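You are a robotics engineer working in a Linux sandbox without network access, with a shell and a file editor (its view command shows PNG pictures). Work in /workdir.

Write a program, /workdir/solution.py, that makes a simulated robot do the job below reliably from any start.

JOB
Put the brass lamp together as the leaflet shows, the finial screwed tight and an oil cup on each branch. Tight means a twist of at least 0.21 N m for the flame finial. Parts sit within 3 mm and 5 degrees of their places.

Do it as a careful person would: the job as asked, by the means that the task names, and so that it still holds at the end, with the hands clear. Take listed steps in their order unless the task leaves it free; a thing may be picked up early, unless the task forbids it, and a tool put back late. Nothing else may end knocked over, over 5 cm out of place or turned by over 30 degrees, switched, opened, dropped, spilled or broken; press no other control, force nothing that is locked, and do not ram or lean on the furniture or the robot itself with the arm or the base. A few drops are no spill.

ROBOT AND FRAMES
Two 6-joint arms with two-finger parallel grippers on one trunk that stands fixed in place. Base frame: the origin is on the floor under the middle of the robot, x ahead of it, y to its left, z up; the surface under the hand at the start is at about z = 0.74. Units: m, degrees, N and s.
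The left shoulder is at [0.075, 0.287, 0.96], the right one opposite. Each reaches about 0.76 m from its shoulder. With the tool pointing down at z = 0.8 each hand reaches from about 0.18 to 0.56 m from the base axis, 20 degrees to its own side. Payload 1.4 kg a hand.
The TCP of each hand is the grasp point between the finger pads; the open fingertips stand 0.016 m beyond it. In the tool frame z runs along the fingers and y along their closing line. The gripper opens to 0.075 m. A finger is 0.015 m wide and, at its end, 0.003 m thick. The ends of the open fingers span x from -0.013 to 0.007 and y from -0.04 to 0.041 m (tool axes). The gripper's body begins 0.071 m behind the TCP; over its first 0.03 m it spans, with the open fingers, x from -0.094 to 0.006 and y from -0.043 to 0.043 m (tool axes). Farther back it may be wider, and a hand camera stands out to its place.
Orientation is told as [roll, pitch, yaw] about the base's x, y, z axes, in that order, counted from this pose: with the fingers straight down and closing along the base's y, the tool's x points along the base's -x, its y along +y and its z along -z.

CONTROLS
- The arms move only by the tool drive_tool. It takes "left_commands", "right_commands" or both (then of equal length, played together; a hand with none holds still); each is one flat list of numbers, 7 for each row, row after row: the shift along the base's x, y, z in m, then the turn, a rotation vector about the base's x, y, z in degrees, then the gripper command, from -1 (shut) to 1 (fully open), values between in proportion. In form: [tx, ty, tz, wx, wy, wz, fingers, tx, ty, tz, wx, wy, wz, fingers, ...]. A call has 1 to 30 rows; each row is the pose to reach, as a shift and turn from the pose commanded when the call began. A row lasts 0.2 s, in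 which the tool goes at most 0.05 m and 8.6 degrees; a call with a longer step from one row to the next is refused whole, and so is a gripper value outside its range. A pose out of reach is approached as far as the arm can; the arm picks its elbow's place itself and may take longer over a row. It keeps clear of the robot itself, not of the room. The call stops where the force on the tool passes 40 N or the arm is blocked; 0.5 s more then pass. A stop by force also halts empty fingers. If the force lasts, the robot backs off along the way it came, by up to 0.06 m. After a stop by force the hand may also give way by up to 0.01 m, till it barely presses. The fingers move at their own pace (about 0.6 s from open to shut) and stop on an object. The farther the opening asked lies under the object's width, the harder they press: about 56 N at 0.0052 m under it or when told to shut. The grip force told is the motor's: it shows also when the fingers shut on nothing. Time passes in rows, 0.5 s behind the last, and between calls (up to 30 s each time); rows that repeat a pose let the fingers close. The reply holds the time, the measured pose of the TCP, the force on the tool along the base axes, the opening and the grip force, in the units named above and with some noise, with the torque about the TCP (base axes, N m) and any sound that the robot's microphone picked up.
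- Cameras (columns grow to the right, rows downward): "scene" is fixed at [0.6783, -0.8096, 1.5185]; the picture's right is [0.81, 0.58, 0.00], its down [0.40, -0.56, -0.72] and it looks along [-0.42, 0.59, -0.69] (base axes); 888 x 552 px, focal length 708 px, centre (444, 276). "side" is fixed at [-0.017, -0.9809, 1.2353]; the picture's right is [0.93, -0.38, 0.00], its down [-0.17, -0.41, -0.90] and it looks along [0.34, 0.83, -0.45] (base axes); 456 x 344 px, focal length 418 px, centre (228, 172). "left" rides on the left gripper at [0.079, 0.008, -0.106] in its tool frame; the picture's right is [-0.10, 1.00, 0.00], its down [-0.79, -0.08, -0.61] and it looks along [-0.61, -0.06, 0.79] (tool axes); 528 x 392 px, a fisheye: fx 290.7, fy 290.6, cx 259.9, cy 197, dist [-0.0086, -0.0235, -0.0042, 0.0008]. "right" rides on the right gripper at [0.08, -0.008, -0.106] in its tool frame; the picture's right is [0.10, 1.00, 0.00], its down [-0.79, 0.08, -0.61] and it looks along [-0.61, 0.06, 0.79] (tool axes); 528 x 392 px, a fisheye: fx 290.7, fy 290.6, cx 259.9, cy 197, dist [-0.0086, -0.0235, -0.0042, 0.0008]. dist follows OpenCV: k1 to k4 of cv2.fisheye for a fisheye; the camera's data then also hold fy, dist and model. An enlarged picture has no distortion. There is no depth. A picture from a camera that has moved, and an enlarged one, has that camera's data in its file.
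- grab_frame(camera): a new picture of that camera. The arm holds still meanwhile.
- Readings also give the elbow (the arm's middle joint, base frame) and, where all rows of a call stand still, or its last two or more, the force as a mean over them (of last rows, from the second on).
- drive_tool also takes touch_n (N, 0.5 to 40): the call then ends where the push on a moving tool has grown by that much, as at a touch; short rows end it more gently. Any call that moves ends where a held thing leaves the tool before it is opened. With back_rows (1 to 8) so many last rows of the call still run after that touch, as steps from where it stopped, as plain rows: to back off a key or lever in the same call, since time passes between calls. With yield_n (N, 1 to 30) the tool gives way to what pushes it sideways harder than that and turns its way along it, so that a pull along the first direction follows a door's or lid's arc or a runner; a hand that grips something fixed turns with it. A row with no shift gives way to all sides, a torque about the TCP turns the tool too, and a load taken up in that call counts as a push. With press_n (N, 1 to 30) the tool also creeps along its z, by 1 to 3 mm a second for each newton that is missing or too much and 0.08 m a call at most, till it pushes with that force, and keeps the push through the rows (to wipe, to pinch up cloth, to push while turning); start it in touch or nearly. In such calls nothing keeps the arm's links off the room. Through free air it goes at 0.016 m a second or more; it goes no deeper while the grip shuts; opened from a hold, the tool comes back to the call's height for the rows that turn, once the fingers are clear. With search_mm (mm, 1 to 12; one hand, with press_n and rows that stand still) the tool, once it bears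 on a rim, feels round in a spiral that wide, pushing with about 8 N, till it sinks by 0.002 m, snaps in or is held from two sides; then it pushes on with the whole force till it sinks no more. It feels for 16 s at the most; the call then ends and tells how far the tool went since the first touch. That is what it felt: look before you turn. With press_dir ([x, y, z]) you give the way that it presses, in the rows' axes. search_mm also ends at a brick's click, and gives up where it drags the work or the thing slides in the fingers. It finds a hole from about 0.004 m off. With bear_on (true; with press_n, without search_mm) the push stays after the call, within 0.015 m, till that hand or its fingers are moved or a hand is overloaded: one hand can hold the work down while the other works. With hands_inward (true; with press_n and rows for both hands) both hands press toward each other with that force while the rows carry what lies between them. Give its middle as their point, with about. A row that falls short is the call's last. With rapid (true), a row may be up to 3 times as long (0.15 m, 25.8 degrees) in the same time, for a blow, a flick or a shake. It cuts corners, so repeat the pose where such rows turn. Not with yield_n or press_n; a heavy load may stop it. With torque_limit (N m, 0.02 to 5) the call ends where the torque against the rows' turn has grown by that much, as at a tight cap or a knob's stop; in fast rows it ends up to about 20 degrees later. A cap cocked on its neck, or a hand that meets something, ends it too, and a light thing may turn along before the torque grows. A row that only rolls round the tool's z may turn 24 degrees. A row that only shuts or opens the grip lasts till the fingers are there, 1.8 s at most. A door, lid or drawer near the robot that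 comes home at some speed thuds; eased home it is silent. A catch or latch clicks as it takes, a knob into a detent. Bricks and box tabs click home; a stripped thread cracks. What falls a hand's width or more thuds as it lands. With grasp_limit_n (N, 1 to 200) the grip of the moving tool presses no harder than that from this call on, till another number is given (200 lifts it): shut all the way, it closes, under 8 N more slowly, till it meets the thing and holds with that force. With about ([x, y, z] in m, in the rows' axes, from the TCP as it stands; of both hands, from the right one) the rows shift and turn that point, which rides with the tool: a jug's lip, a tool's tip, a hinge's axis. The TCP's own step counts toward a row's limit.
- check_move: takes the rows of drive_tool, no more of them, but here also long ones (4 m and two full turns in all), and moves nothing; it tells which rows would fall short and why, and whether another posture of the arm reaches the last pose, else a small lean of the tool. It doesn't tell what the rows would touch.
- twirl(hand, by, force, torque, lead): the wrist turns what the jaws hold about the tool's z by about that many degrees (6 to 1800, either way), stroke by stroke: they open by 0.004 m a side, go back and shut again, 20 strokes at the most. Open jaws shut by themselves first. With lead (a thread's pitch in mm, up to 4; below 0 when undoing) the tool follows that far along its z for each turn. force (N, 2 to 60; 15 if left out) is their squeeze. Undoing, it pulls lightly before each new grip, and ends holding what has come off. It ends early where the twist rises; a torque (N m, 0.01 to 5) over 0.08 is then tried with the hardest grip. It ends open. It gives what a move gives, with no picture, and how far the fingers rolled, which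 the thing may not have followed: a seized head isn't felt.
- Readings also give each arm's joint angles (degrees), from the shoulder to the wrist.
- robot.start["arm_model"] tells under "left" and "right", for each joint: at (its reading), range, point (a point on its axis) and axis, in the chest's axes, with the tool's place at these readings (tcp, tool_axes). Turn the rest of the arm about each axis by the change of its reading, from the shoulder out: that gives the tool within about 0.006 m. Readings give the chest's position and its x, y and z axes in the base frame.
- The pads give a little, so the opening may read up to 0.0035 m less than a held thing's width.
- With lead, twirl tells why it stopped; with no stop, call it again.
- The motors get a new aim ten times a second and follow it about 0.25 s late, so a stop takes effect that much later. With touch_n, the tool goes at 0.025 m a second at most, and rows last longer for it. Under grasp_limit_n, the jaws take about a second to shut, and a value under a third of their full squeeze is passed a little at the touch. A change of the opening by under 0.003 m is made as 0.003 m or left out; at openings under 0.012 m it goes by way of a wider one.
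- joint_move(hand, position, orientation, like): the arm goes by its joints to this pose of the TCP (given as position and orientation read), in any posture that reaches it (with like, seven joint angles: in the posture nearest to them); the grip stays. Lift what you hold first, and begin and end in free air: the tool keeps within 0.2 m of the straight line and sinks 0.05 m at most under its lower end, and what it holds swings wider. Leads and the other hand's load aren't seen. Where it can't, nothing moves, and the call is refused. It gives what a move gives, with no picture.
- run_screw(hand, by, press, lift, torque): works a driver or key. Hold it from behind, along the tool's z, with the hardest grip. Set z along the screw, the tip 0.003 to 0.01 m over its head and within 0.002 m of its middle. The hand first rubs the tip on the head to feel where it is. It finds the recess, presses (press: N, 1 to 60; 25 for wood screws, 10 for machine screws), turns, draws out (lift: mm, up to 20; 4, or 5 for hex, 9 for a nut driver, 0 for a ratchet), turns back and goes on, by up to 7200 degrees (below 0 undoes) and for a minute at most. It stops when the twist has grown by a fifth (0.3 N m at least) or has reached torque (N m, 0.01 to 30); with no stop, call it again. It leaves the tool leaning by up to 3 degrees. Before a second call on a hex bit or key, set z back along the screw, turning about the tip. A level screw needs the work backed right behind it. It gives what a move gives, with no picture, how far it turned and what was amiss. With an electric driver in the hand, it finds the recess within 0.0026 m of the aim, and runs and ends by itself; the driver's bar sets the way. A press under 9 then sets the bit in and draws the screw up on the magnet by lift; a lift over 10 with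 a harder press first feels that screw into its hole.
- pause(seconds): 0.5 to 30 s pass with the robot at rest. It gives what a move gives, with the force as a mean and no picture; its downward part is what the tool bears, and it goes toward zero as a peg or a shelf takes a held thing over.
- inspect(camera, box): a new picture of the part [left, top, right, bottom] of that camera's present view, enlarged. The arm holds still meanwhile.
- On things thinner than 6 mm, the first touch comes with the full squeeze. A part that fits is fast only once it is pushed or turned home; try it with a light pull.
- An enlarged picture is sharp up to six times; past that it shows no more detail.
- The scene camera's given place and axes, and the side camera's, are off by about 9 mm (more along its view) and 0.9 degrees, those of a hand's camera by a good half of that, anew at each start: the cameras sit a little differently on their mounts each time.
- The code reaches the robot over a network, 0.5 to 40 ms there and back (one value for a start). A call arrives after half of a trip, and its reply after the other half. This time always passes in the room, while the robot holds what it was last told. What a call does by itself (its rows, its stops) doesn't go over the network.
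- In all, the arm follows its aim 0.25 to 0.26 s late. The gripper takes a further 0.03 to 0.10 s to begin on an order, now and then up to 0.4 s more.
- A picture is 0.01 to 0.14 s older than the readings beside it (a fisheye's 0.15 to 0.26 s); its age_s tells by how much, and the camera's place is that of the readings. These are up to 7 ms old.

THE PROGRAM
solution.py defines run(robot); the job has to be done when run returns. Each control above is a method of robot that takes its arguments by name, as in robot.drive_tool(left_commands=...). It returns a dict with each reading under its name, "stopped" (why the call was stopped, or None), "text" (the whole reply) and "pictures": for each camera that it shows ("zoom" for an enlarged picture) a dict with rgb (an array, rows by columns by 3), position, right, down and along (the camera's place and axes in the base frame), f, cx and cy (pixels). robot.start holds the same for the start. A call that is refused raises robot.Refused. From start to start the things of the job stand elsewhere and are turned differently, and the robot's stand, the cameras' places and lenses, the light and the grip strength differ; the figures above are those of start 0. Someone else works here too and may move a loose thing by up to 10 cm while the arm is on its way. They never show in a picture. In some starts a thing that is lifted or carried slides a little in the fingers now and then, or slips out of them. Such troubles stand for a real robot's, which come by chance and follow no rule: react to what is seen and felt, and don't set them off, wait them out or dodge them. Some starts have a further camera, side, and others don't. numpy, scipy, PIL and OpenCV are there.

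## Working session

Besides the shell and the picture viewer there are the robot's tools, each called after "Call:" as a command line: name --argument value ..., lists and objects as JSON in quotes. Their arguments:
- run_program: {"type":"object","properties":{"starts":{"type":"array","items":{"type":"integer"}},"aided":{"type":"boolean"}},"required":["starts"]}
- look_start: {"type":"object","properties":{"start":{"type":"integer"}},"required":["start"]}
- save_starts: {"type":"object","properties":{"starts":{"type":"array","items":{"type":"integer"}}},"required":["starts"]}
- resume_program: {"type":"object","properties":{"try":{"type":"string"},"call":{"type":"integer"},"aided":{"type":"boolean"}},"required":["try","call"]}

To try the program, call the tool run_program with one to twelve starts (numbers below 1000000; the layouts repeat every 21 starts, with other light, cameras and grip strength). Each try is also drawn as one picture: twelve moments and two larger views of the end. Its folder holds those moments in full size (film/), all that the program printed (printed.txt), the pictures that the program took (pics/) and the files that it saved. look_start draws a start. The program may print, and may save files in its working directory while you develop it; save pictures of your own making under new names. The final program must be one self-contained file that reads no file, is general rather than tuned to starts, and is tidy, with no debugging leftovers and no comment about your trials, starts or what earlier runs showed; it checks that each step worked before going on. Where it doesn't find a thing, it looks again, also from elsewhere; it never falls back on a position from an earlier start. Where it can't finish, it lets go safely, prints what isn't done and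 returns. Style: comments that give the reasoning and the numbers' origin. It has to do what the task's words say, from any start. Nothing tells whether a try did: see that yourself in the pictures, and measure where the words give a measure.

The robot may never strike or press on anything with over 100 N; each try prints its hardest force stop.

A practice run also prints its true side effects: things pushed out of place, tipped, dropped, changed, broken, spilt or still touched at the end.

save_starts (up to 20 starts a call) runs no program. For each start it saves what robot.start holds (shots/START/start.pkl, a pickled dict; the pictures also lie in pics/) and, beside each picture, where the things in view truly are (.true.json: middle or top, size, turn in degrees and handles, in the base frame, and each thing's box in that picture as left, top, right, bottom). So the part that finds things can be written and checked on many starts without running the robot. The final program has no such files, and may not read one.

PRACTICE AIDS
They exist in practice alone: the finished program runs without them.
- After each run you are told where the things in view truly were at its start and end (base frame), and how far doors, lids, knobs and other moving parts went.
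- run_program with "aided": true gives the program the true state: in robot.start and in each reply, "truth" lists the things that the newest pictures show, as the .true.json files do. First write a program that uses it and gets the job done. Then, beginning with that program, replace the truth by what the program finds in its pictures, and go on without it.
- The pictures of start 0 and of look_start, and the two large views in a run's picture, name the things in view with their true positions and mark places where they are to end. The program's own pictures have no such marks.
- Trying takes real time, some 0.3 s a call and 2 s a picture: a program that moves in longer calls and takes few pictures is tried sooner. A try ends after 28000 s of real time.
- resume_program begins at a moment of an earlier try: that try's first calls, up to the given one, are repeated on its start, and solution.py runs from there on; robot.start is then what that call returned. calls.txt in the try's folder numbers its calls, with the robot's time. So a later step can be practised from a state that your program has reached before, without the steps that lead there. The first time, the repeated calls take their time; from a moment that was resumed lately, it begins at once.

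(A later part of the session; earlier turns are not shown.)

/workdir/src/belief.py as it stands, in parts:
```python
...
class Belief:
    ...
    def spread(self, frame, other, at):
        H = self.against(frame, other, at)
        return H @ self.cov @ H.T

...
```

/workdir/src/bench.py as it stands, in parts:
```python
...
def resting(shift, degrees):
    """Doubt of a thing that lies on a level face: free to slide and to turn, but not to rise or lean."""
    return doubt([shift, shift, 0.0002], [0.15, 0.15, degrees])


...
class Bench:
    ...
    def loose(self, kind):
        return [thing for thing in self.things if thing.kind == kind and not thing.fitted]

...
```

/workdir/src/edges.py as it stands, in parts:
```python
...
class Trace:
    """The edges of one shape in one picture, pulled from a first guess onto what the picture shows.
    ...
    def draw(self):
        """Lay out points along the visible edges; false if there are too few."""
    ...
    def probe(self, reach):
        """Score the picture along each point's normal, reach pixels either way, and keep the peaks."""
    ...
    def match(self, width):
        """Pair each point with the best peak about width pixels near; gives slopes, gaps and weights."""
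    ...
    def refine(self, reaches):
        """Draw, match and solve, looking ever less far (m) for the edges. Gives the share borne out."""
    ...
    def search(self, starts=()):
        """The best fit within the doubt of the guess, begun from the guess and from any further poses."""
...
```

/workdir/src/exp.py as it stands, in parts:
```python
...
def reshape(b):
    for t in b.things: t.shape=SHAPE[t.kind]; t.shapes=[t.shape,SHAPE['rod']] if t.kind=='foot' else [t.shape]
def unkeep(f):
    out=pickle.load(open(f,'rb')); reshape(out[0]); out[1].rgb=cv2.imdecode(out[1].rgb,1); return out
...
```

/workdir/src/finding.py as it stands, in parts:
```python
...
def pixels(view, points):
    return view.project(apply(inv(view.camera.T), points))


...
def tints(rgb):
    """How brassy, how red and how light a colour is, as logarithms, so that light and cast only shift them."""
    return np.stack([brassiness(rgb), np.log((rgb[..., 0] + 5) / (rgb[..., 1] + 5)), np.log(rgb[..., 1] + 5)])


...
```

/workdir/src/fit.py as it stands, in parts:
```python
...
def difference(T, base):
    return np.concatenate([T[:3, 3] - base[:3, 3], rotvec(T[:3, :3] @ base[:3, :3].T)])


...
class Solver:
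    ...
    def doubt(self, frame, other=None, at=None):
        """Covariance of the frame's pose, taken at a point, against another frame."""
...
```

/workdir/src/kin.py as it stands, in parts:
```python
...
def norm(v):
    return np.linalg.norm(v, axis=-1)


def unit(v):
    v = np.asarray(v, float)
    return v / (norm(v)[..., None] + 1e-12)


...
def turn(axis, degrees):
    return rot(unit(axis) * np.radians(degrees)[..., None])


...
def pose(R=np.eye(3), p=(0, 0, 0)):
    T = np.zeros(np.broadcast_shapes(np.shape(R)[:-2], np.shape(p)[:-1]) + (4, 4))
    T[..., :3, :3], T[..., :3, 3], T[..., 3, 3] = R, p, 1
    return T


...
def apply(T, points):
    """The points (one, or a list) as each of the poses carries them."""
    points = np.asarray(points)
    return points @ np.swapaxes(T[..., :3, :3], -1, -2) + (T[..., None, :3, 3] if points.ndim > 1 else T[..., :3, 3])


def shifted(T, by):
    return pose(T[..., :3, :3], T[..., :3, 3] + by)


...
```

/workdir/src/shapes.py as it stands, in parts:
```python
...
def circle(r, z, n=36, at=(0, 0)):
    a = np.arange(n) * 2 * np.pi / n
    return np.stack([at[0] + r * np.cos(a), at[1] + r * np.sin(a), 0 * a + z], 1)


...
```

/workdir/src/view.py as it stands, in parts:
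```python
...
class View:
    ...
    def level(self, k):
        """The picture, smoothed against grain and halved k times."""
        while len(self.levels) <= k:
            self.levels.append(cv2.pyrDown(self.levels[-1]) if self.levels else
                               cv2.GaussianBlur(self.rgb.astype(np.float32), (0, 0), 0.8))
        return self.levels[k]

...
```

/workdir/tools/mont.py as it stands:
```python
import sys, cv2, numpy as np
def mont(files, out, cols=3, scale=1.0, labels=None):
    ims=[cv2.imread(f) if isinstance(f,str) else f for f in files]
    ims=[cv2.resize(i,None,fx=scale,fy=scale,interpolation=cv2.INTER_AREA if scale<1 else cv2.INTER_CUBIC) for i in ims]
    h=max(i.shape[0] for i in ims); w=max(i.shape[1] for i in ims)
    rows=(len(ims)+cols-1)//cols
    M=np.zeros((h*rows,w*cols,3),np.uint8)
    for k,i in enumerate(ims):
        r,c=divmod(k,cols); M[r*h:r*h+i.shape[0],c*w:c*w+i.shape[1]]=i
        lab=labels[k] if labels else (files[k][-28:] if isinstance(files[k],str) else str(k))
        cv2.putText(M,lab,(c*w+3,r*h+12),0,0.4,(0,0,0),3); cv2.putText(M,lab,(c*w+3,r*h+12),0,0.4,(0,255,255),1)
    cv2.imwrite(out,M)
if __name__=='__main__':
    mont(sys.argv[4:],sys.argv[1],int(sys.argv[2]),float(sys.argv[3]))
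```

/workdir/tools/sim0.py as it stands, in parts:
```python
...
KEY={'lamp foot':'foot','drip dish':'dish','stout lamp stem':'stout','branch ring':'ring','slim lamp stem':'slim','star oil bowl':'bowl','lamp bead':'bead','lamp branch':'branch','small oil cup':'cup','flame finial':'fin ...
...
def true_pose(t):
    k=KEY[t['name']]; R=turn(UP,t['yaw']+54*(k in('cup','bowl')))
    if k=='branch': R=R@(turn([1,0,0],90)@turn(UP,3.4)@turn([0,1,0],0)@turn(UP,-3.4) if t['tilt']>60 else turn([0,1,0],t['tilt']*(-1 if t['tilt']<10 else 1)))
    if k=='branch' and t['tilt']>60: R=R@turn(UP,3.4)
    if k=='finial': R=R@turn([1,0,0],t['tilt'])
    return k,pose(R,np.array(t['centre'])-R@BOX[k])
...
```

```bash
cd /workdir; awk '$1>=20 && $1<=43' runs/025_start28/log.txt | grep -v "guess" | cut -c1-150 | head -90; ls runs/025_start28 runs/025_start28/pics | head -30
```

```text
  20    fit#7 right jaws q 1.00 sur 0 share 0.48 [-0.1  0.   0.1] 
  20    fit#8 right jaws q 0.89 sur 0 share 0.44 [ 0.1 -0.  -0. ] 
  21 SURVEY scene 0
  22    blob [46.   5.8 75.2] 12680.33 True
  22    fit#9 scene cup! q 0.91 sur 5 share 1.00 [ 5.3 -3.5  4.1] 
  22 FOUND cup scene ok d [-2.6 17.   0. ] yaw -1 up [ 0. -0.  1.] true [0. 0. 1.]
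  23    blob [45.9  4.8 75.2] 12424.16 True
  23    fit#10 scene cup! q 0.85 sur 3 share 1.00 [ 1.6 -3.5  2.5] 
  23 FOUND cup scene ok d [ 0.8 13.4 -0. ] yaw -1 up [ 0. -0.  1.] true [0. 0. 1.]
  24    blob [45.4  4.5 75.2] 12368.44 True
  25    blob [54.7 22.3 75.2] 5976.65 True
  25    fit#11 scene stout! q 0.93 sur 0 share 0.75 [ 2.3 -0.6  0.7] 
  25 FOUND stout scene ok d [-7.6 18.7  0. ] yaw -0 up [-0. -0.  1.] true [0. 0. 1.]
  26    blob [54.7 22.3 75.2] 5963.23 True
  27    blob [50.8 51.9 75.2] 4653.32 True
  27    fit#12 scene finial! q 0.93 sur 1 share 0.82 [ 1.9 -4.   0.5] 
  27 FOUND finial scene ok d [-2.9 18.8  0.3] yaw 0 up [ 0.3  0.9 -0.2] true [ 0.   1.  -0.2]
  28    blob [50.9 51.8 75.2] 4642.6 True
  28    fit#13 scene bead! q 0.89 sur 0 share 0.75 [-0.3  1.1  0.3] 
  28 FOUND bead scene ok d [-7.2 22.3 -0. ] yaw 0 up [-0.  0.  1.] true [0. 0. 1.]
  29    blob [50.9 51.6 75.2] 4637.32 True
  30    blob [73.5 -6.6 75.2] 2166.82 True
  30    fit#14 scene branch! q 0.93 sur 3 share 1.00 [ 1.2 -2.3  4.2] 
  30 FOUND branch scene ok d [ 2.8 -0.4  2.9] yaw 1 up [0.1 1.  0. ] true [0.1 1.  0. ]
  31    blob [ 68.  -18.1  75.2] 2143.08 True
  31    fit#15 scene cup! q 0.82 sur 6 share 1.00 [ 1.8 -3.5  4.9] 
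  31 FOUND cup scene ok d [ 4.7 -1.6  0.1] yaw -0 up [-0.  0.  1.] true [0. 0. 1.]
  32    blob [ 41.  -29.6  75.2] 2018.41 True
  32    fit#16 scene branch! q 0.92 sur 1 share 1.00 [ 0.3 -1.6  1.6] 
  32 FOUND branch scene ok d [-1.9  1.3  2.1] yaw -0 up [ 0.1  1.  -0. ] true [0.1 1.  0. ]
  33    blob [35.5 27.  75.2] 1971.96 True
  33    fit#17 scene branch! q 0.88 sur 0 share 1.00 [ 0.4 -0.4  0.8] 
  33 FOUND branch scene ok d [-8.3 15.4  0. ] yaw 1 up [ 0.  1. -0.] true [0.1 1.  0. ]
  34    blob [35.6 27.  75.2] 1969.18 True
  35    blob [ 39.1 -17.2  75.2] 1882.52 True
  35    fit#18 scene cup! q 0.80 sur 2 share 1.00 [ 1.1 -1.5  0.9] 
  35 FOUND cup scene ok d [-4.4  5.3  0. ] yaw 1 up [ 0. -0.  1.] true [0. 0. 1.]
  36    blob [ 31.  -18.9  75.2] 1864.24 True
  36    fit#19 scene branch! q 0.89 sur 1 share 1.00 [ 0.7 -0.5  1.3] 
  36 FOUND branch scene ok d [-5.7  4.6  0.5] yaw -0 up [0. 1. 0.] true [0.1 1.  0. ]
  37    blob [35.5 47.7 75.2] 1348.29 True
  37    fit#20 scene slim! q 0.94 sur 1 share 1.00 [ 0.9 -1.4  1. ] 
  37 FOUND slim scene ok d [-8.6 24.4  0. ] yaw -0 up [-0. -0.  1.] true [0. 0. 1.]
  37    blob [71.2  8.1 75.2] 442.84 False
  37    blob [80.  33.  75.2] 237.23 False
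  38    blob [32.3 25.9 75.2] 189.05 True
  39    blob [ 52.7 -27.4  75.2] 167.99 True
  40    fit#21 side branch q 0.83 sur 6 share 0.51 [-65.5 -30.9 -28.3] 
  40    fit#22 side branch q 0.69 sur 1 share 0.79 [ 4.4 -5.3  0.8] 
  40    fit#23 side branch+ q 0.72 sur 1 share 0.79 [ 4.9 -5.7  0.8] REJECTED
  40    fit#24 side branch+ q 0.78 sur 2 share 0.79 [ 7.1 -5.7  1.6] REJECTED
  40    fit#25 side branch q 0.53 sur 2 share 1.00 [ 7.9 -4.5  1.7] REJECTED
  40    fit#26 side branch+ q 0.53 sur 2 share 1.00 [ 7.9 -4.6  1.8] REJECTED
  40    fit#27 side branch+ q 0.52 sur 2 share 1.00 [ 8.1 -4.3  1.5] REJECTED
  40    fit#28 side branch q 0.13 sur 0 share 1.00 [-0.   0.1 -0.5] REJECTED
  40    fit#29 side branch+ q 0.13 sur 0 share 1.00 [ 0.   0.  -0.4] REJECTED
  40    fit#30 side branch+ q 0.13 sur 0 share 1.00 [-0.6  0.5 -0.3] REJECTED
  40    fit#31 side finial q 0.42 sur 7 share 1.00 [-19.4   5.2  -0.2] REJECTED
  40    fit#32 side finial+ q 0.43 sur 7 share 1.00 [-18.9   4.4   0. ] REJECTED
  40    fit#33 side finial+ q 0.41 sur 6 share 1.00 [-19.6   4.3  -0.3] REJECTED
  40    fit#34 side cup q 0.13 sur 0 share 1.00 [-0.9  1.4 -0.7] REJECTED
  40    fit#35 side cup+ q 0.13 sur 0 share 1.00 [-1.   1.4 -0.7] REJECTED
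  40    fit#36 side cup+ q 0.13 sur 0 share 1.00 [-1.1  1.8 -0.7] REJECTED
  40    fit#37 side cup q 0.36 sur 2 share 1.00 [-4.   2.9 -1. ] REJECTED
  40    fit#38 side cup+ q 0.35 sur 2 share 1.00 [-3.9  2.7 -1.1] REJECTED
  40    fit#39 side cup+ q 0.40 sur 3 share 1.00 [-5.3  3.3 -1.4] REJECTED
  40    fit#40 side cup q 0.24 sur 0 share 1.00 [-0.1  0.4 -0.3] REJECTED
  40    fit#41 side cup+ q 0.24 sur 0 share 1.00 [-0.1  0.6 -0.3] REJECTED
  40    fit#42 side cup+ q 0.24 sur 0 share 1.00 [ 0.4  1.7 -0.3] REJECTED
  40    fit#43 side cup q 0.63 sur 0 share 1.00 [ 0.4 -0.5 -0.5] REJECTED
  40    fit#44 side cup+ q 0.64 sur 0 share 1.00 [-1.4  1.6 -0.1] REJECTED
  40    fit#45 side cup+ q 0.63 sur 0 share 1.00 [-2.3  0.8 -0.2] REJECTED
  40    fit#46 side slim q 0.50 sur 28 share 1.00 [45.5 -6.8  1.8] REJECTED
  40    fit#47 side slim+ q 0.35 sur 12 share 1.00 [31.3  0.9 -0.8] REJECTED
  40    fit#48 side slim+ q 0.55 sur 22 share 1.00 [44.1 -0.6 -0.8] REJECTED
  40    fit#49 side stout q 0.62 sur 4 share 1.00 [ 7.7  4.5 -2.1] REJECTED
  40    fit#50 side stout+ q 0.63 sur 4 share 1.00 [ 7.5  4.8 -2. ] REJECTED
  40    fit#51 side stout+ q 0.62 sur 3 share 1.00 [ 7.1  6.4 -1.6] REJECTED
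  40    fit#52 side bead q 0.70 sur 14 share 1.00 [ 23.3 -12.8   3.6] REJECTED
  40    fit#53 side bead+ q 0.72 sur 14 share 1.00 [ 23.4 -12.8   3.6] REJECTED
  40    fit#54 side bead+ q 0.71 sur 13 share 1.00 [ 23.6 -13.3   3.5] REJECTED
  40 SURVEY side 2
  40 MISSING slim side [35.  44.2 76.5]
  40 MISSING branch side [32.7 17.9 74.8]
  40 MISSING branch side [ 30.4 -20.4  74.8]
  40 MISSING bead side [40.7 38.9 74.7]
  40 MISSING finial side [51.2 37.  74.9]
  40 MISSING cup side [30.7 -1.5 75.4]
  40 MISSING cup side [57.   7.5 75.4]
  40 MISSING cup side [ 67.7 -19.7  75.4]
runs/025_start28:
calls.txt
film
film.png
fits
keep
log.txt
pics
printed.txt
solution.py

runs/025_start28/pics:
000_left.json
000_left.png
000_right.json
000_right.png
000_scene.json
000_scene.png
000_side.json
000_side.png
011_left.json
011_left.png
012_zoom.json
012_zoom.png
015_left.json
015_left.png
016_zoom.json
016_zoom.png
018_right.json
018_right.png
```

```bash
cd /workdir; ls runs/025_start28/pics | grep png | tr '\n' ' '; python3 tools/mont.py v/p.png 2 1.0 runs/025_start28/pics/021_scene.png runs/025_start28/pics/040_side.png runs/025_start28/pics/024_zoom.png runs/025_start28/pics/026_zoom.png
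```

```text
000_left.png 000_right.png 000_scene.png 000_side.png 011_left.png 012_zoom.png 015_left.png 016_zoom.png 018_right.png 019_zoom.png 021_right.png 022_zoom.png 023_scene.png 024_zoom.png 025_zoom.png 026_zoom.png 027_zoom.png 028_zoom.png 029_zoom.png 030_zoom.png 032_zoom.png 033_zoom.png 034_zoom.png 035_zoom.png 036_zoom.png 037_zoom.png 038_zoom.png 039_zoom.png 041_zoom.png 042_zoom.png 043_zoom.png 044_side.png 045_zoom.png 046_zoom.png 047_zoom.png 048_zoom.png 050_zoom.png 051_zoom.png 052_zoom.png 053_zoom.png 054_zoom.png 055_zoom.png 056_zoom.png 058_zoom.png 059_zoom.png 060_zoom.png 061_zoom.png 066_left.png 067_zoom.png 068_zoom.png 069_zoom.png 070_zoom.png 072_zoom.png 073_zoom.png 074_zoom.png 075_zoom.png 076_zoom.png 077_zoom.png 078_zoom.png 079_zoom.png 086_right.png 088_zoom.png 089_zoom.png 090_zoom.png 093_scene.png 094_zoom.png 095_left.png 096_right.png 097_scene.png 098_side.png [ WARN:0@0.017] global loadsave.cpp:275 findDecoder imread_('runs/025_start28/pics/021_scene.png'): can't open/read file: check file path/integrity
[ WARN:0@0.018] global loadsave.cpp:275 findDecoder imread_('runs/025_start28/pics/040_side.png'): can't open/read file: check file path/integrity
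Traceback (most recent call last):
  File "/workdir/tools/mont.py", line 14, in <module>
    mont(sys.argv[4:],sys.argv[1],int(sys.argv[2]),float(sys.argv[3]))
    ~~~~^^^^^^^^^^^^^^^^^^^^^^^^^^^^^^^^^^^^^^^^^^^^^^^^^^^^^^^^^^^^^^
  File "/workdir/tools/mont.py", line 4, in mont
    ims=[cv2.resize(i,None,fx=scale,fy=scale,interpolation=cv2.INTER_AREA if scale<1 else cv2.INTER_CUBIC) for i in ims]
         ~~~~~~~~~~^^^^^^^^^^^^^^^^^^^^^^^^^^^^^^^^^^^^^^^^^^^^^^^^^^^^^^^^^^^^^^^^^^^^^^^^^^^^^^^^^^^^^^^
cv2.error: OpenCV(4.12.0) /io/opencv/modules/imgproc/src/resize.cpp:4208: error: (-215:Assertion failed) !ssize.empty() in function 'resize'
```

View /workdir/v/p.png

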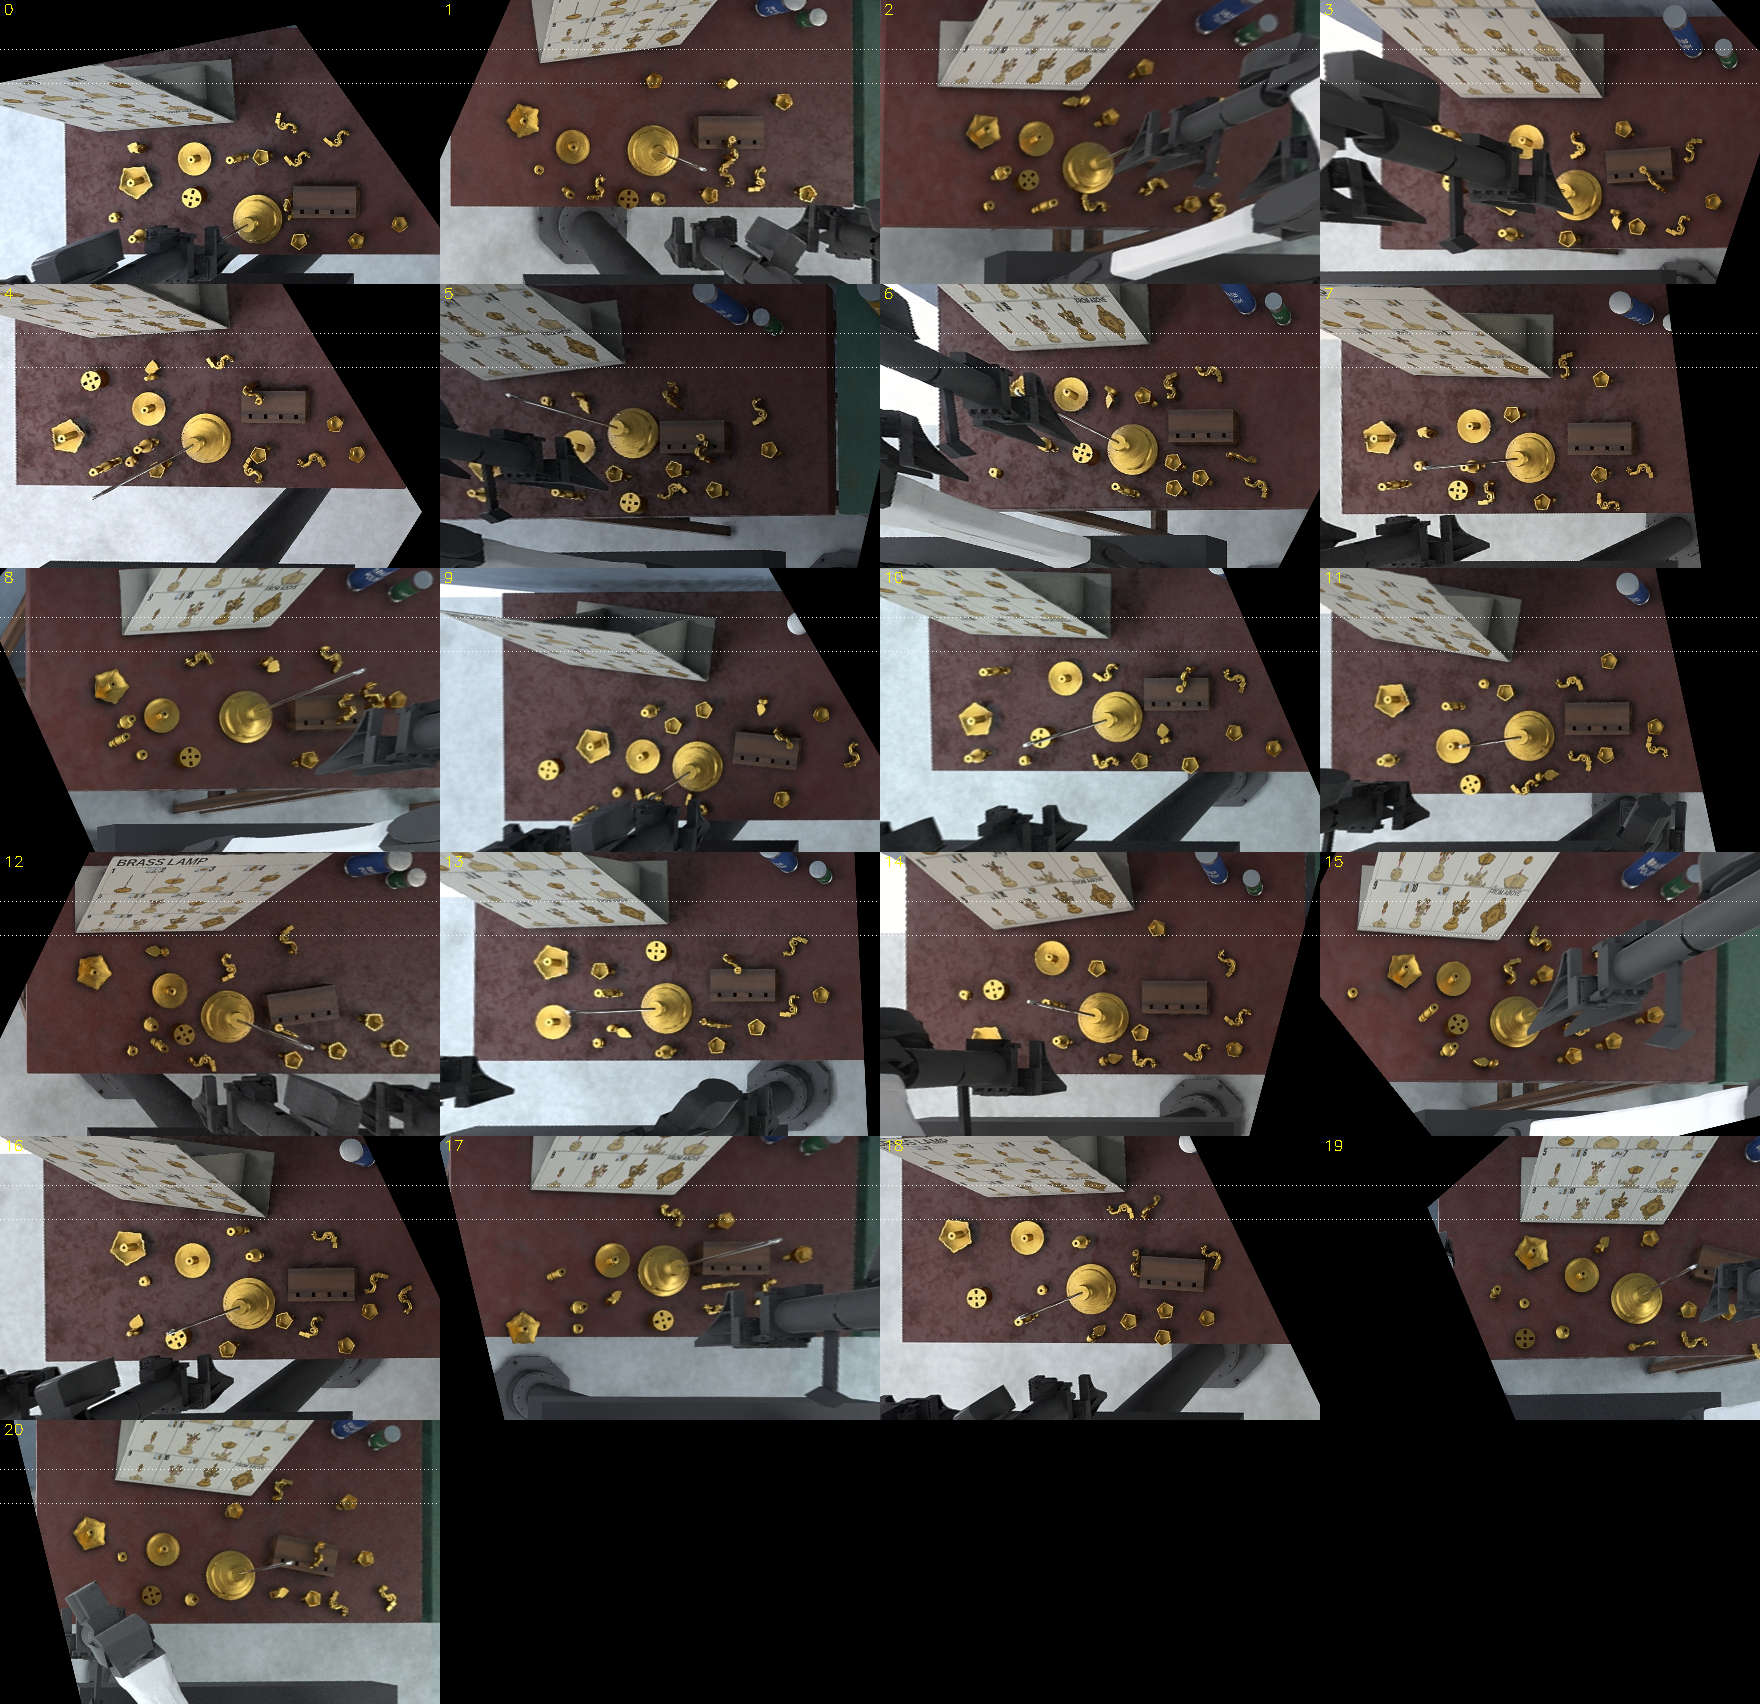

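```bash
cd /workdir; P=runs/025_start28/pics; python3 tools/mont.py v/p.png 2 0.75 $P/023_scene.png $P/044_side.png $P/026_zoom.png $P/028_zoom.png; awk '$1==24 || $1==26 || $1==29' runs/025_start28/log.txt | cut -c1-120 | head -50
```

```text
  24    blob [45.4  4.5 75.2] 12368.44 True
  24       guess foot [0. 0. 1.] 0.0 -0.0 0.55 1.0
  26    blob [54.7 22.3 75.2] 5963.23 True
  26       guess dish [0. 0. 1.] 0.0 -0.08 0.64 1.0
  26       guess bowl [0. 0. 1.] 24.0 -0.17 0.43 1.0
  26       guess finial [-0.2  1.  -0.2] -164.37 -0.18 0.33 1.0
  26       guess bowl [0. 0. 1.] 36.0 -0.18 0.4 1.0
  26       guess bowl [0. 0. 1.] 60.0 -0.18 0.42 1.0
  26       guess finial [-0.2  1.  -0.2] 51.63 -0.18 0.33 1.0
  26       guess finial [ 0.2  1.  -0.2] -159.63 -0.18 0.36 1.0
  26       guess bowl [0. 0. 1.] 48.0 -0.18 0.36 1.0
  26       guess finial [-0.2  1.  -0.2] -8.37 -0.18 0.47 1.0
  26       guess bowl [0. 0. 1.] 12.0 -0.18 0.41 1.0
  29    blob [50.9 51.6 75.2] 4637.32 True
  29       guess bowl [0. 0. 1.] 60.0 -0.07 0.64 1.0
  29       guess dish [0. 0. 1.] 0.0 -0.07 0.36 1.0
  29       guess bowl [0. 0. 1.] 0.0 -0.09 0.63 1.0
  29       guess bowl [0. 0. 1.] 48.0 -0.11 0.48 1.0
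  29       guess bowl [0. 0. 1.] 12.0 -0.12 0.51 1.0
  29       guess bowl [0. 0. 1.] 36.0 -0.13 0.46 1.0
  29       guess bowl [0. 0. 1.] 24.0 -0.13 0.45 1.0
```

View /workdir/v/p.png

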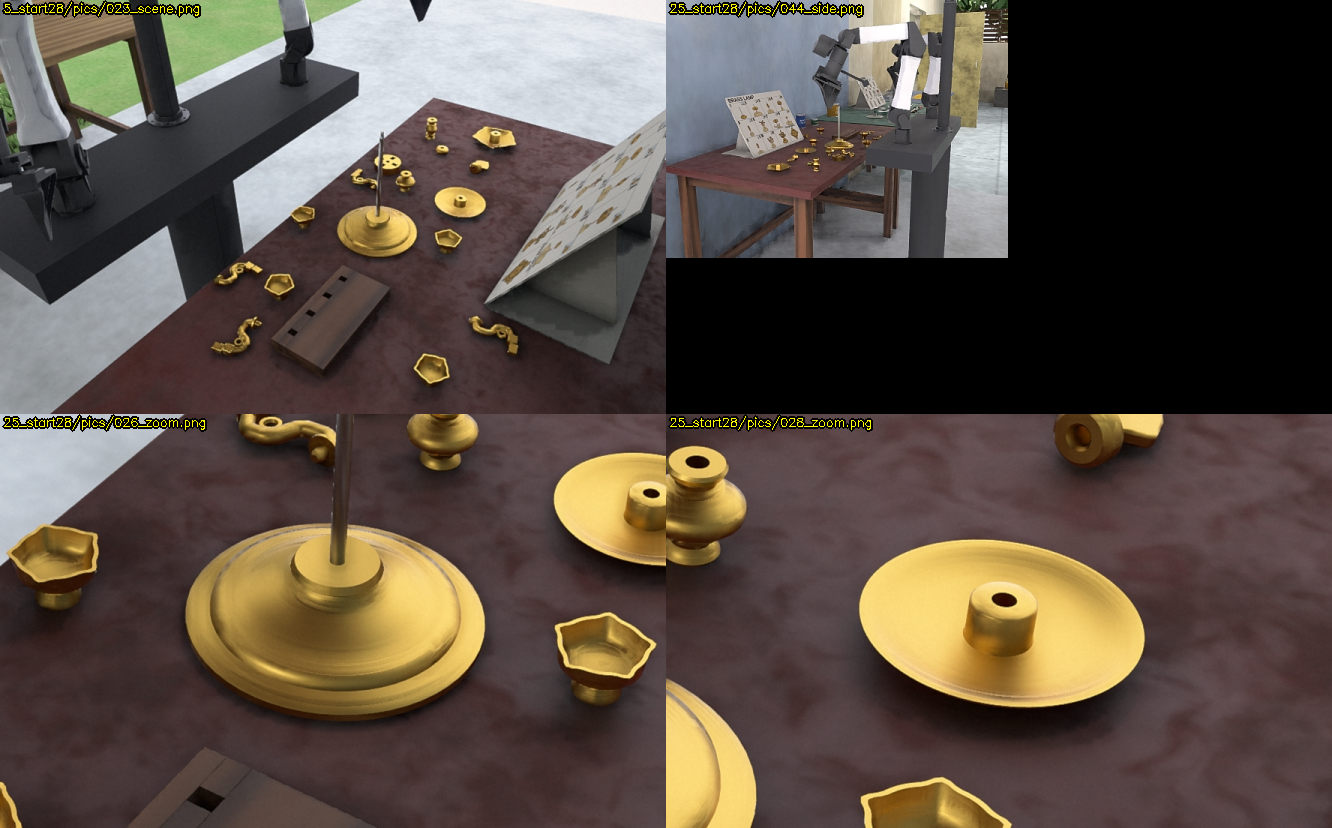

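```bash
cd /workdir; ls runs/025_start28/keep | tr '\n' ' '; cat > tools/t9.py <<'E'
from sim0 import *
import exp, finding
from exp import unkeep
os_=__import__('os'); os_.chdir('/workdir/v')
ims=[]
def show(t,name,need):
    t=copy.copy(t); t.draw(); t.probe(4); t.match(0)
    im=t.view.rgb[:,:,::-1].copy()
    for p,g,f in zip(t.px,t.gap,t.found):
        ok=f>.15 and abs(g)<1+1.6*t.sigma
        cv2.circle(im,tuple(np.rint(p*16).astype(int)),24,(0,255,0) if ok else (255,0,255),-1,cv2.LINE_AA,4)
    ims.append(im)
for n,kind in (('0024','foot'),('0026','dish'),('0029','bowl')):
    b,view,tr,table,at=unkeep(f'/workdir/runs/025_start28/keep/z{n}.pkl')
    th=b.loose(kind)[0]; T=[true_pose(t)[1] for t in tr if KEY[t['name']]==kind][0]
    T=shifted(T,(at-T[:3,3])*[1,1,0]*0)
    th.frame.put(T,resting(.01,5))
    cov=b.belief.spread(th.frame,view.camera,T[:3,3]); 
    t=Trace(view,view.camera.T,th.shape,T,cov+doubt(.02,2),lambda e,X:np.zeros(len(X),bool)).search()
    for _ in range(3): t.refine((.003,.002,.001))
    d=difference(t.T,T); ray=unit(T[:3,3]-view.camera.T[:3,3])
    print(kind,t.quality,d[:3]*1000,np.degrees(d[3:]),'along',d[:3]@ray*1000, 'scale',t.scale,t.sigma, np.sqrt(np.diag(cov))*[1e3,1e3,1e3,57,57,57]); show(t,'',0)
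cv2.imwrite('p.png',np.hstack([cv2.resize(i,(600,int(600*i.shape[0]/i.shape[1])))[:370] for i in ims]))
E
cd tools; python3 t9.py
```

```text
o0059.pkl o0077.pkl z0022.pkl z0023.pkl z0024.pkl z0025.pkl z0026.pkl z0027.pkl z0028.pkl z0029.pkl z0030.pkl z0031.pkl z0032.pkl z0033.pkl z0034.pkl z0035.pkl z0036.pkl z0037.pkl z0038.pkl z0039.pkl z0041.pkl z0042.pkl z0043.pkl z0044.pkl z0045.pkl z0046.pkl z0047.pkl z0048.pkl z0049.pkl z0050.pkl z0051.pkl z0052.pkl z0053.pkl z0054.pkl z0055.pkl z0060.pkl z0061.pkl z0062.pkl z0063.pkl z0064.pkl z0065.pkl z0066.pkl z0067.pkl z0068.pkl z0069.pkl z0070.pkl z0071.pkl z0078.pkl z0079.pkl z0080.pkl z0084.pkl foot 0.9782566428184509 [ 5.8 -8.4 19.4] [0.1 1.  1.1] along -20.189305408826858 scale 2665.798017188314 0.6377767342399736 [16.5 14.7  2.2  0.3  0.3  5. ]
dish 0.988053560256958 [ 5.7 -8.7 17.9] [0.3 1.  1. ] along -18.7095027071664 scale 3623.0031869849627 0.8047024814899777 [17.6 14.2  2.   0.3  0.3  5. ]
bowl 0.8885988593101501 [ 10.2 -26.8  27.3] [-0.7  0.8  0.2] along -38.26060646764853 scale 3227.279555731179 0.7342433746610298 [19.7 14.2  2.2  0.3  0.3  5. ]
```

View /workdir/v/p.png

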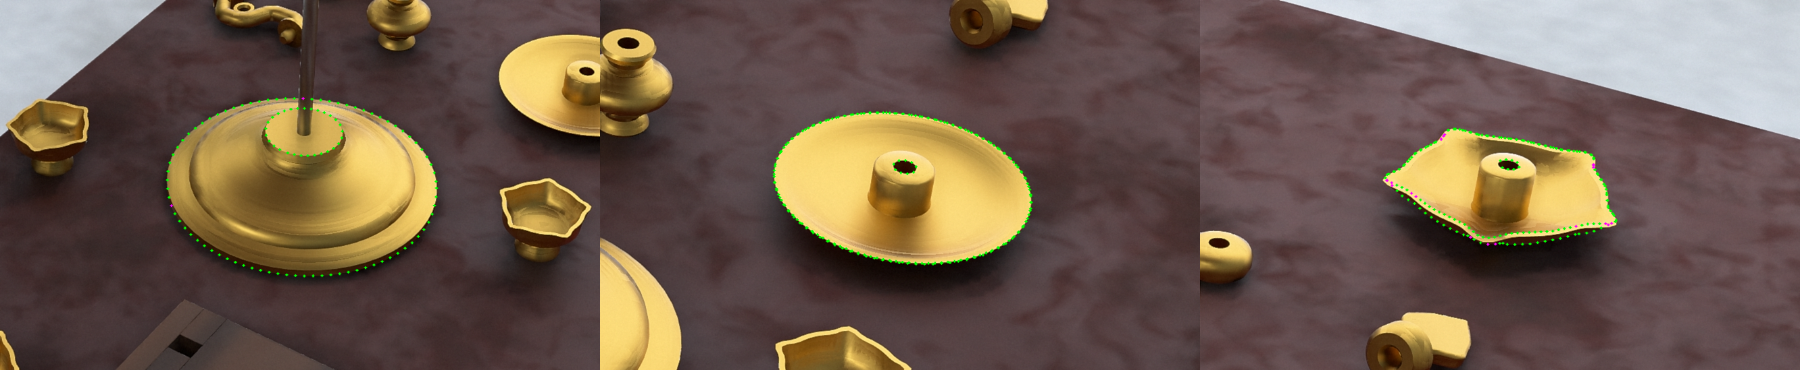

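```bash
cd /workdir; cat > tools/t9.py <<'E'
from sim0 import *
import exp, glob
from exp import unkeep
for s in (21,23,26,28):
  rows={}
  for f in sorted(glob.glob(f'/workdir/runs/025_start{s}/keep/z*.pkl')):
    b,view,tr,table,at=unkeep(f)
    if view.name in SIDES or not tr: continue
    k,T=min(map(true_pose,tr),key=lambda x:norm(apply(x[1],SHAPE[x[0]].centre)-at))
    if norm(apply(T,SHAPE[k].centre)-at)>.05: continue
    C=b.cameras[view.name].T; C=view.read
    t=Trace(view,C,SHAPE[k],T,doubt(.015,2)+doubt([0,0,.1],0,C[:3,:3]),lambda e,X:np.zeros(len(X),bool))
    t.cov=doubt(.012,2); t=t.search(); t.cov=t.cov+doubt([0,0,.1],0,view.read[:3,:3])
    for _ in range(3): t.refine((.003,.002,.001))
    d=difference(t.T,T); ray=unit(T[:3,3]-C[:3,3])
    if t.quality>.75: rows.setdefault(view.name,[]).append('%s %.0f(%.0f)'%(k,d[:3]@ray*1000,1000/np.sqrt(ray@t.A[:3,:3]@ray)))
  for c in rows: print(s,c,', '.join(sorted(set(rows[c]))))
E
cd tools; python3 t9.py
```

```text
21 scene bead -23(3), branch -4(2), branch -5(2), branch 0(2), branch 4(3), cup -0(2), cup -2(2), cup -5(2), cup -7(2), dish -7(1), foot -5(2), ring -8(1), slim -3(2), stout -11(2)
21 side bowl -18(2)
23 scene bowl -31(2), cup 3(5), cup 3(6), finial 35(6), foot 4(3), foot 5(3), ring 3(2), slim 1(4), stout 7(4), stout 8(4)
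23 side bowl 1(2), branch 10(4), branch 11(5), branch 15(4), cup 10(4)
26 scene bead 0(9), bowl -15(3), branch -3(2), branch 2(3), dish 3(2), foot 4(2)
26 side branch -4(3), branch -7(7), cup -6(3), cup -8(2), ring -8(2)
28 scene bowl -56(2), branch -24(2), branch -27(2), branch -29(3), cup -5(2), cup 6(1), cup 7(1), dish -26(1), foot -23(2), ring -28(1)
28 side cup 8(4), stout 5(4)
```

```bash
cd /workdir; cat tools/t10.py; cat > tools/t9.py <<'E'
from sim0 import *
import exp, glob
from exp import unkeep
ims=[]
for s in (21,23,26,28):
  for f in sorted(glob.glob(f'/workdir/runs/025_start{s}/keep/o*.pkl'))[-1:]:
    b,view,tr=unkeep(f); im=view.rgb[:,:,::-1].copy()
    for t in b.things:
        if not t.lost:
            tr=Trace(view,view.camera.T,t.shape,t.T,None,lambda e,X:np.zeros(len(X),bool))
            if tr.draw():
                for p in tr.px[::1 if t.kind in FIXTURES else 3]: cv2.circle(im,tuple(np.rint(p*16).astype(int)),12,(0,255,0) if t.kind in FIXTURES else (255,0,255),-1,cv2.LINE_AA,4)
    ims.append(cv2.resize(im,None,fx=1.5,fy=1.5))
cv2.imwrite('/workdir/v/p.png',np.vstack([np.hstack(ims[:2]),np.hstack(ims[2:])]))
E
cd tools; python3 t9.py
```

```text
"""Fixtures in the start pictures."""
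from sim0 import *
import exp, dev
DEV.on=False; DEV.found=lambda *a:None
ims=[]
for s in map(int,sys.argv[1:]):
    out=[]
    for n in ('scene','side'):
        b=Bench(Fake(s)); b.things=[Thing(b,k,pose(p=[.45,0,0]),resting(.1,0)) for k in FIXTURES]
        v=b.lenses[n]; v.camera=b.cameras[n]; v.name=n; t0=time.time()
        c=Chart(b,v); im=v.rgb[:,:,::-1].copy()
        for t in b.things:
            ok=find_fixture(b,c,t); out.append('%s %s'%(t.kind[:2],exp.compare_truth(b,t,[]) if ok else '-'))
            if ok:
                for p in b.trace(v,t).shape.contour(v,inv(v.camera.T)@t.T,100)[1]: cv2.circle(im,tuple(np.rint(p).astype(int)),1,(0,255,0),-1)
        ims.append(cv2.resize(im,(444,300)))
    print(s,'%.1f'%(time.time()-t0),*out,flush=True)
mont(ims,'/workdir/v/m.png',4)
```

View /workdir/v/p.png

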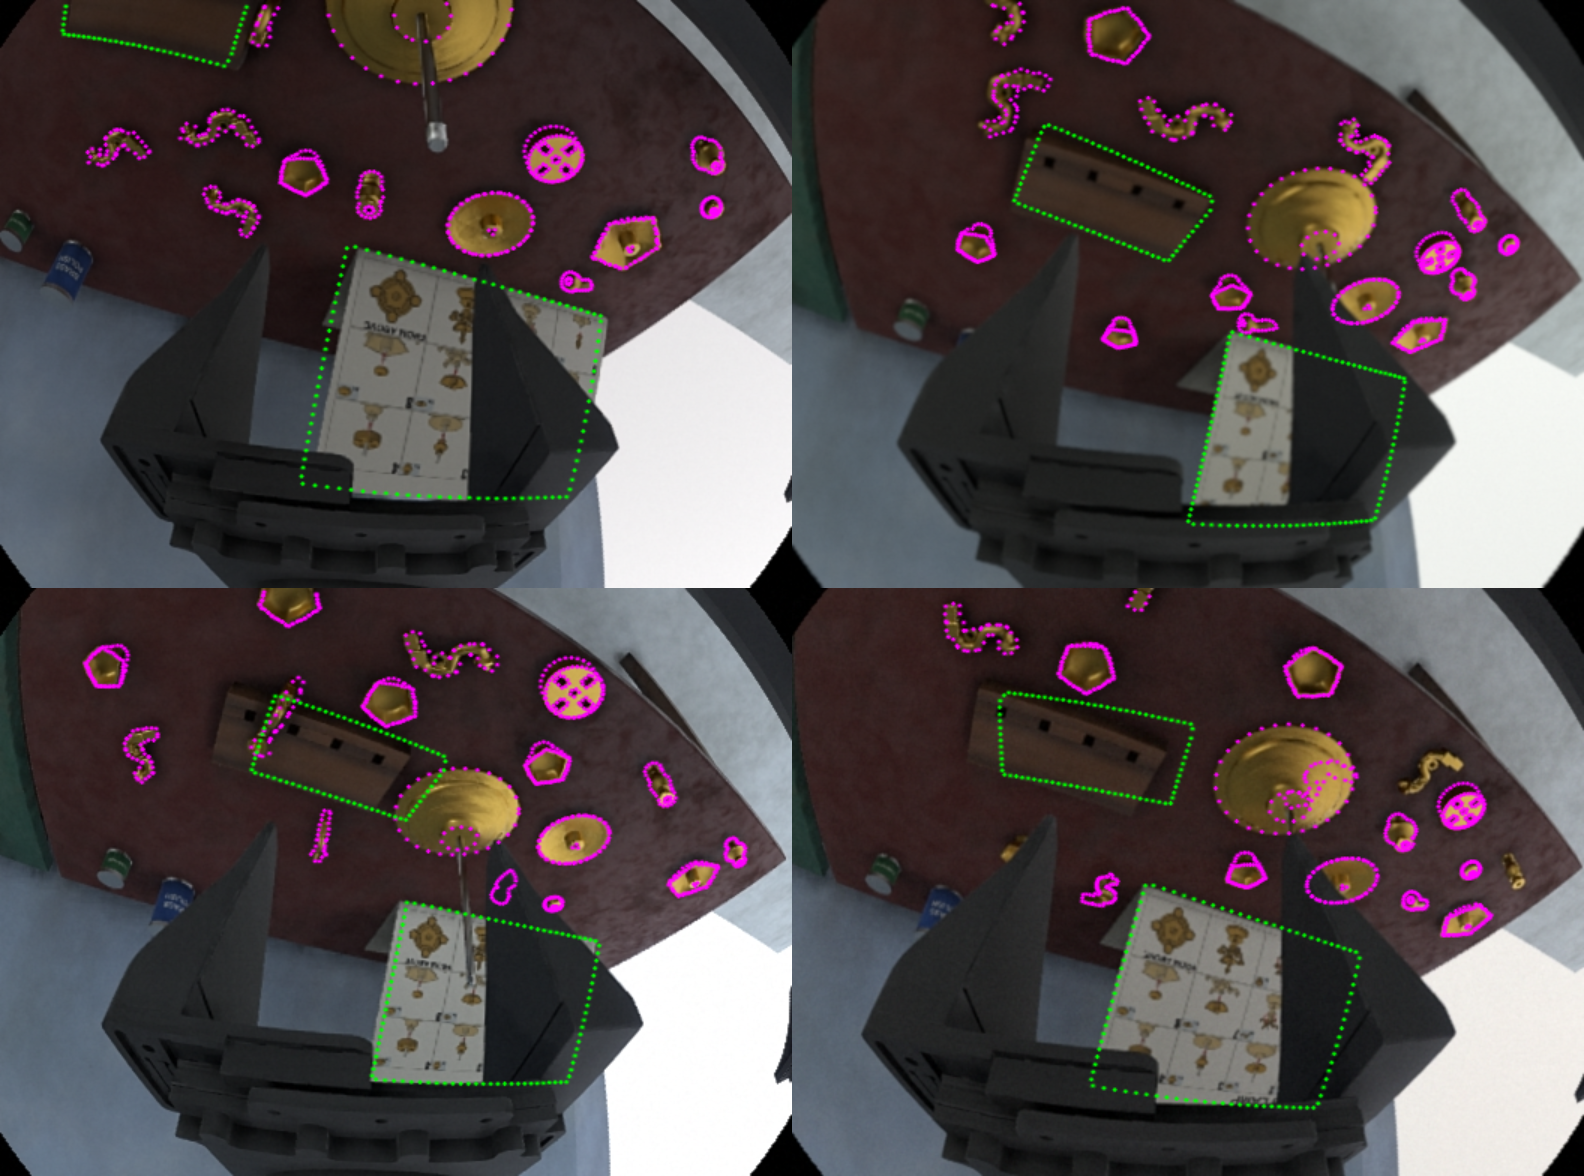

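```bash
cd /workdir; cat > tools/t9.py <<'E'
from sim0 import *
import exp, glob
from exp import unkeep
ims=[]
for s,c in ((23,(.514,-.123,-6)),(26,(.51,-.115,0)),(28,(.50,-.18,0))):
  for f in sorted(glob.glob(f'/workdir/runs/025_start{s}/keep/o*.pkl'))[-1:]:
    b,view,tr=unkeep(f)
    T=pose(turn(UP,c[2]),[c[0],c[1],TABLE+.018])
    y,x=np.meshgrid(np.arange(-130,130,.5),np.arange(-80,80,.5))
    px=pixels(view,apply(T,np.stack([x,y,0*x],-1).reshape(-1,3)/1000)).reshape(*x.shape,2).astype(np.float32)
    im=cv2.remap(view.rgb[:,:,::-1].copy(),px[...,0],px[...,1],cv2.INTER_CUBIC)
    im=np.clip(im*2.,0,255).astype(np.uint8)
    for k in range(0,520,40): im[:6,k+20 if k<500 else 0]=255
    for k in range(0,320,40): im[k,:6]=255
    ims.append(im)
    g=tints(view.level(0))[2]; g=cv2.remap(g,px[...,0],px[...,1],cv2.INTER_LINEAR)
    n,l,st,m=cv2.connectedComponentsWithStats((g<np.median(g[100:220,100:420])-.55).astype(np.uint8))
    print(s,[(round(m[k][1]/2-80,1),round(m[k][0]/2-130,1),st[k,3]/2,st[k,2]/2) for k in range(1,n) if 100<st[k,4]<900], g.min()-np.median(g[100:220,100:420]))
cv2.imwrite('/workdir/v/p.png',np.hstack(ims))
E
cd tools; python3 t9.py
```

```text
23 [(np.float64(-75.7), np.float64(120.9), np.float64(10.5), np.float64(5.5)), (np.float64(-32.6), np.float64(60.6), np.float64(13.0), np.float64(11.5)), (np.float64(-28.0), np.float64(15.8), np.float64(13.5), np.float64(10.0)), (np.float64(-23.0), np.float64(-30.3), np.float64(13.0), np.float64(11.0)), (np.float64(-18.4), np.float64(-74.4), np.float64(13.5), np.float64(11.5))] -2.0893366
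26 [(np.float64(-26.0), np.float64(-38.2), np.float64(15.5), np.float64(14.0)), (np.float64(-25.4), np.float64(8.2), np.float64(14.0), np.float64(10.0)), (np.float64(-25.0), np.float64(53.2), np.float64(14.0), np.float64(11.0)), (np.float64(-13.0), np.float64(-55.4), np.float64(8.5), np.float64(4.5)), (np.float64(70.0), np.float64(35.5), np.float64(21.0), np.float64(17.5))] -2.1426516
28 [(np.float64(-75.6), np.float64(-96.9), np.float64(12.0), np.float64(31.0)), (np.float64(-76.8), np.float64(-72.4), np.float64(9.5), np.float64(13.0)), (np.float64(-18.2), np.float64(22.2), np.float64(14.5), np.float64(11.0)), (np.float64(-18.0), np.float64(-69.7), np.float64(13.5), np.float64(11.0)), (np.float64(-18.2), np.float64(-24.2), np.float64(14.0), np.float64(11.0)), (np.float64(-18.2), np.float64(67.2), np.float64(14.5), np.float64(11.0)), (np.float64(22.2), np.float64(101.3), np.float64(17.0), np.float64(7.5))] -2.175571
```

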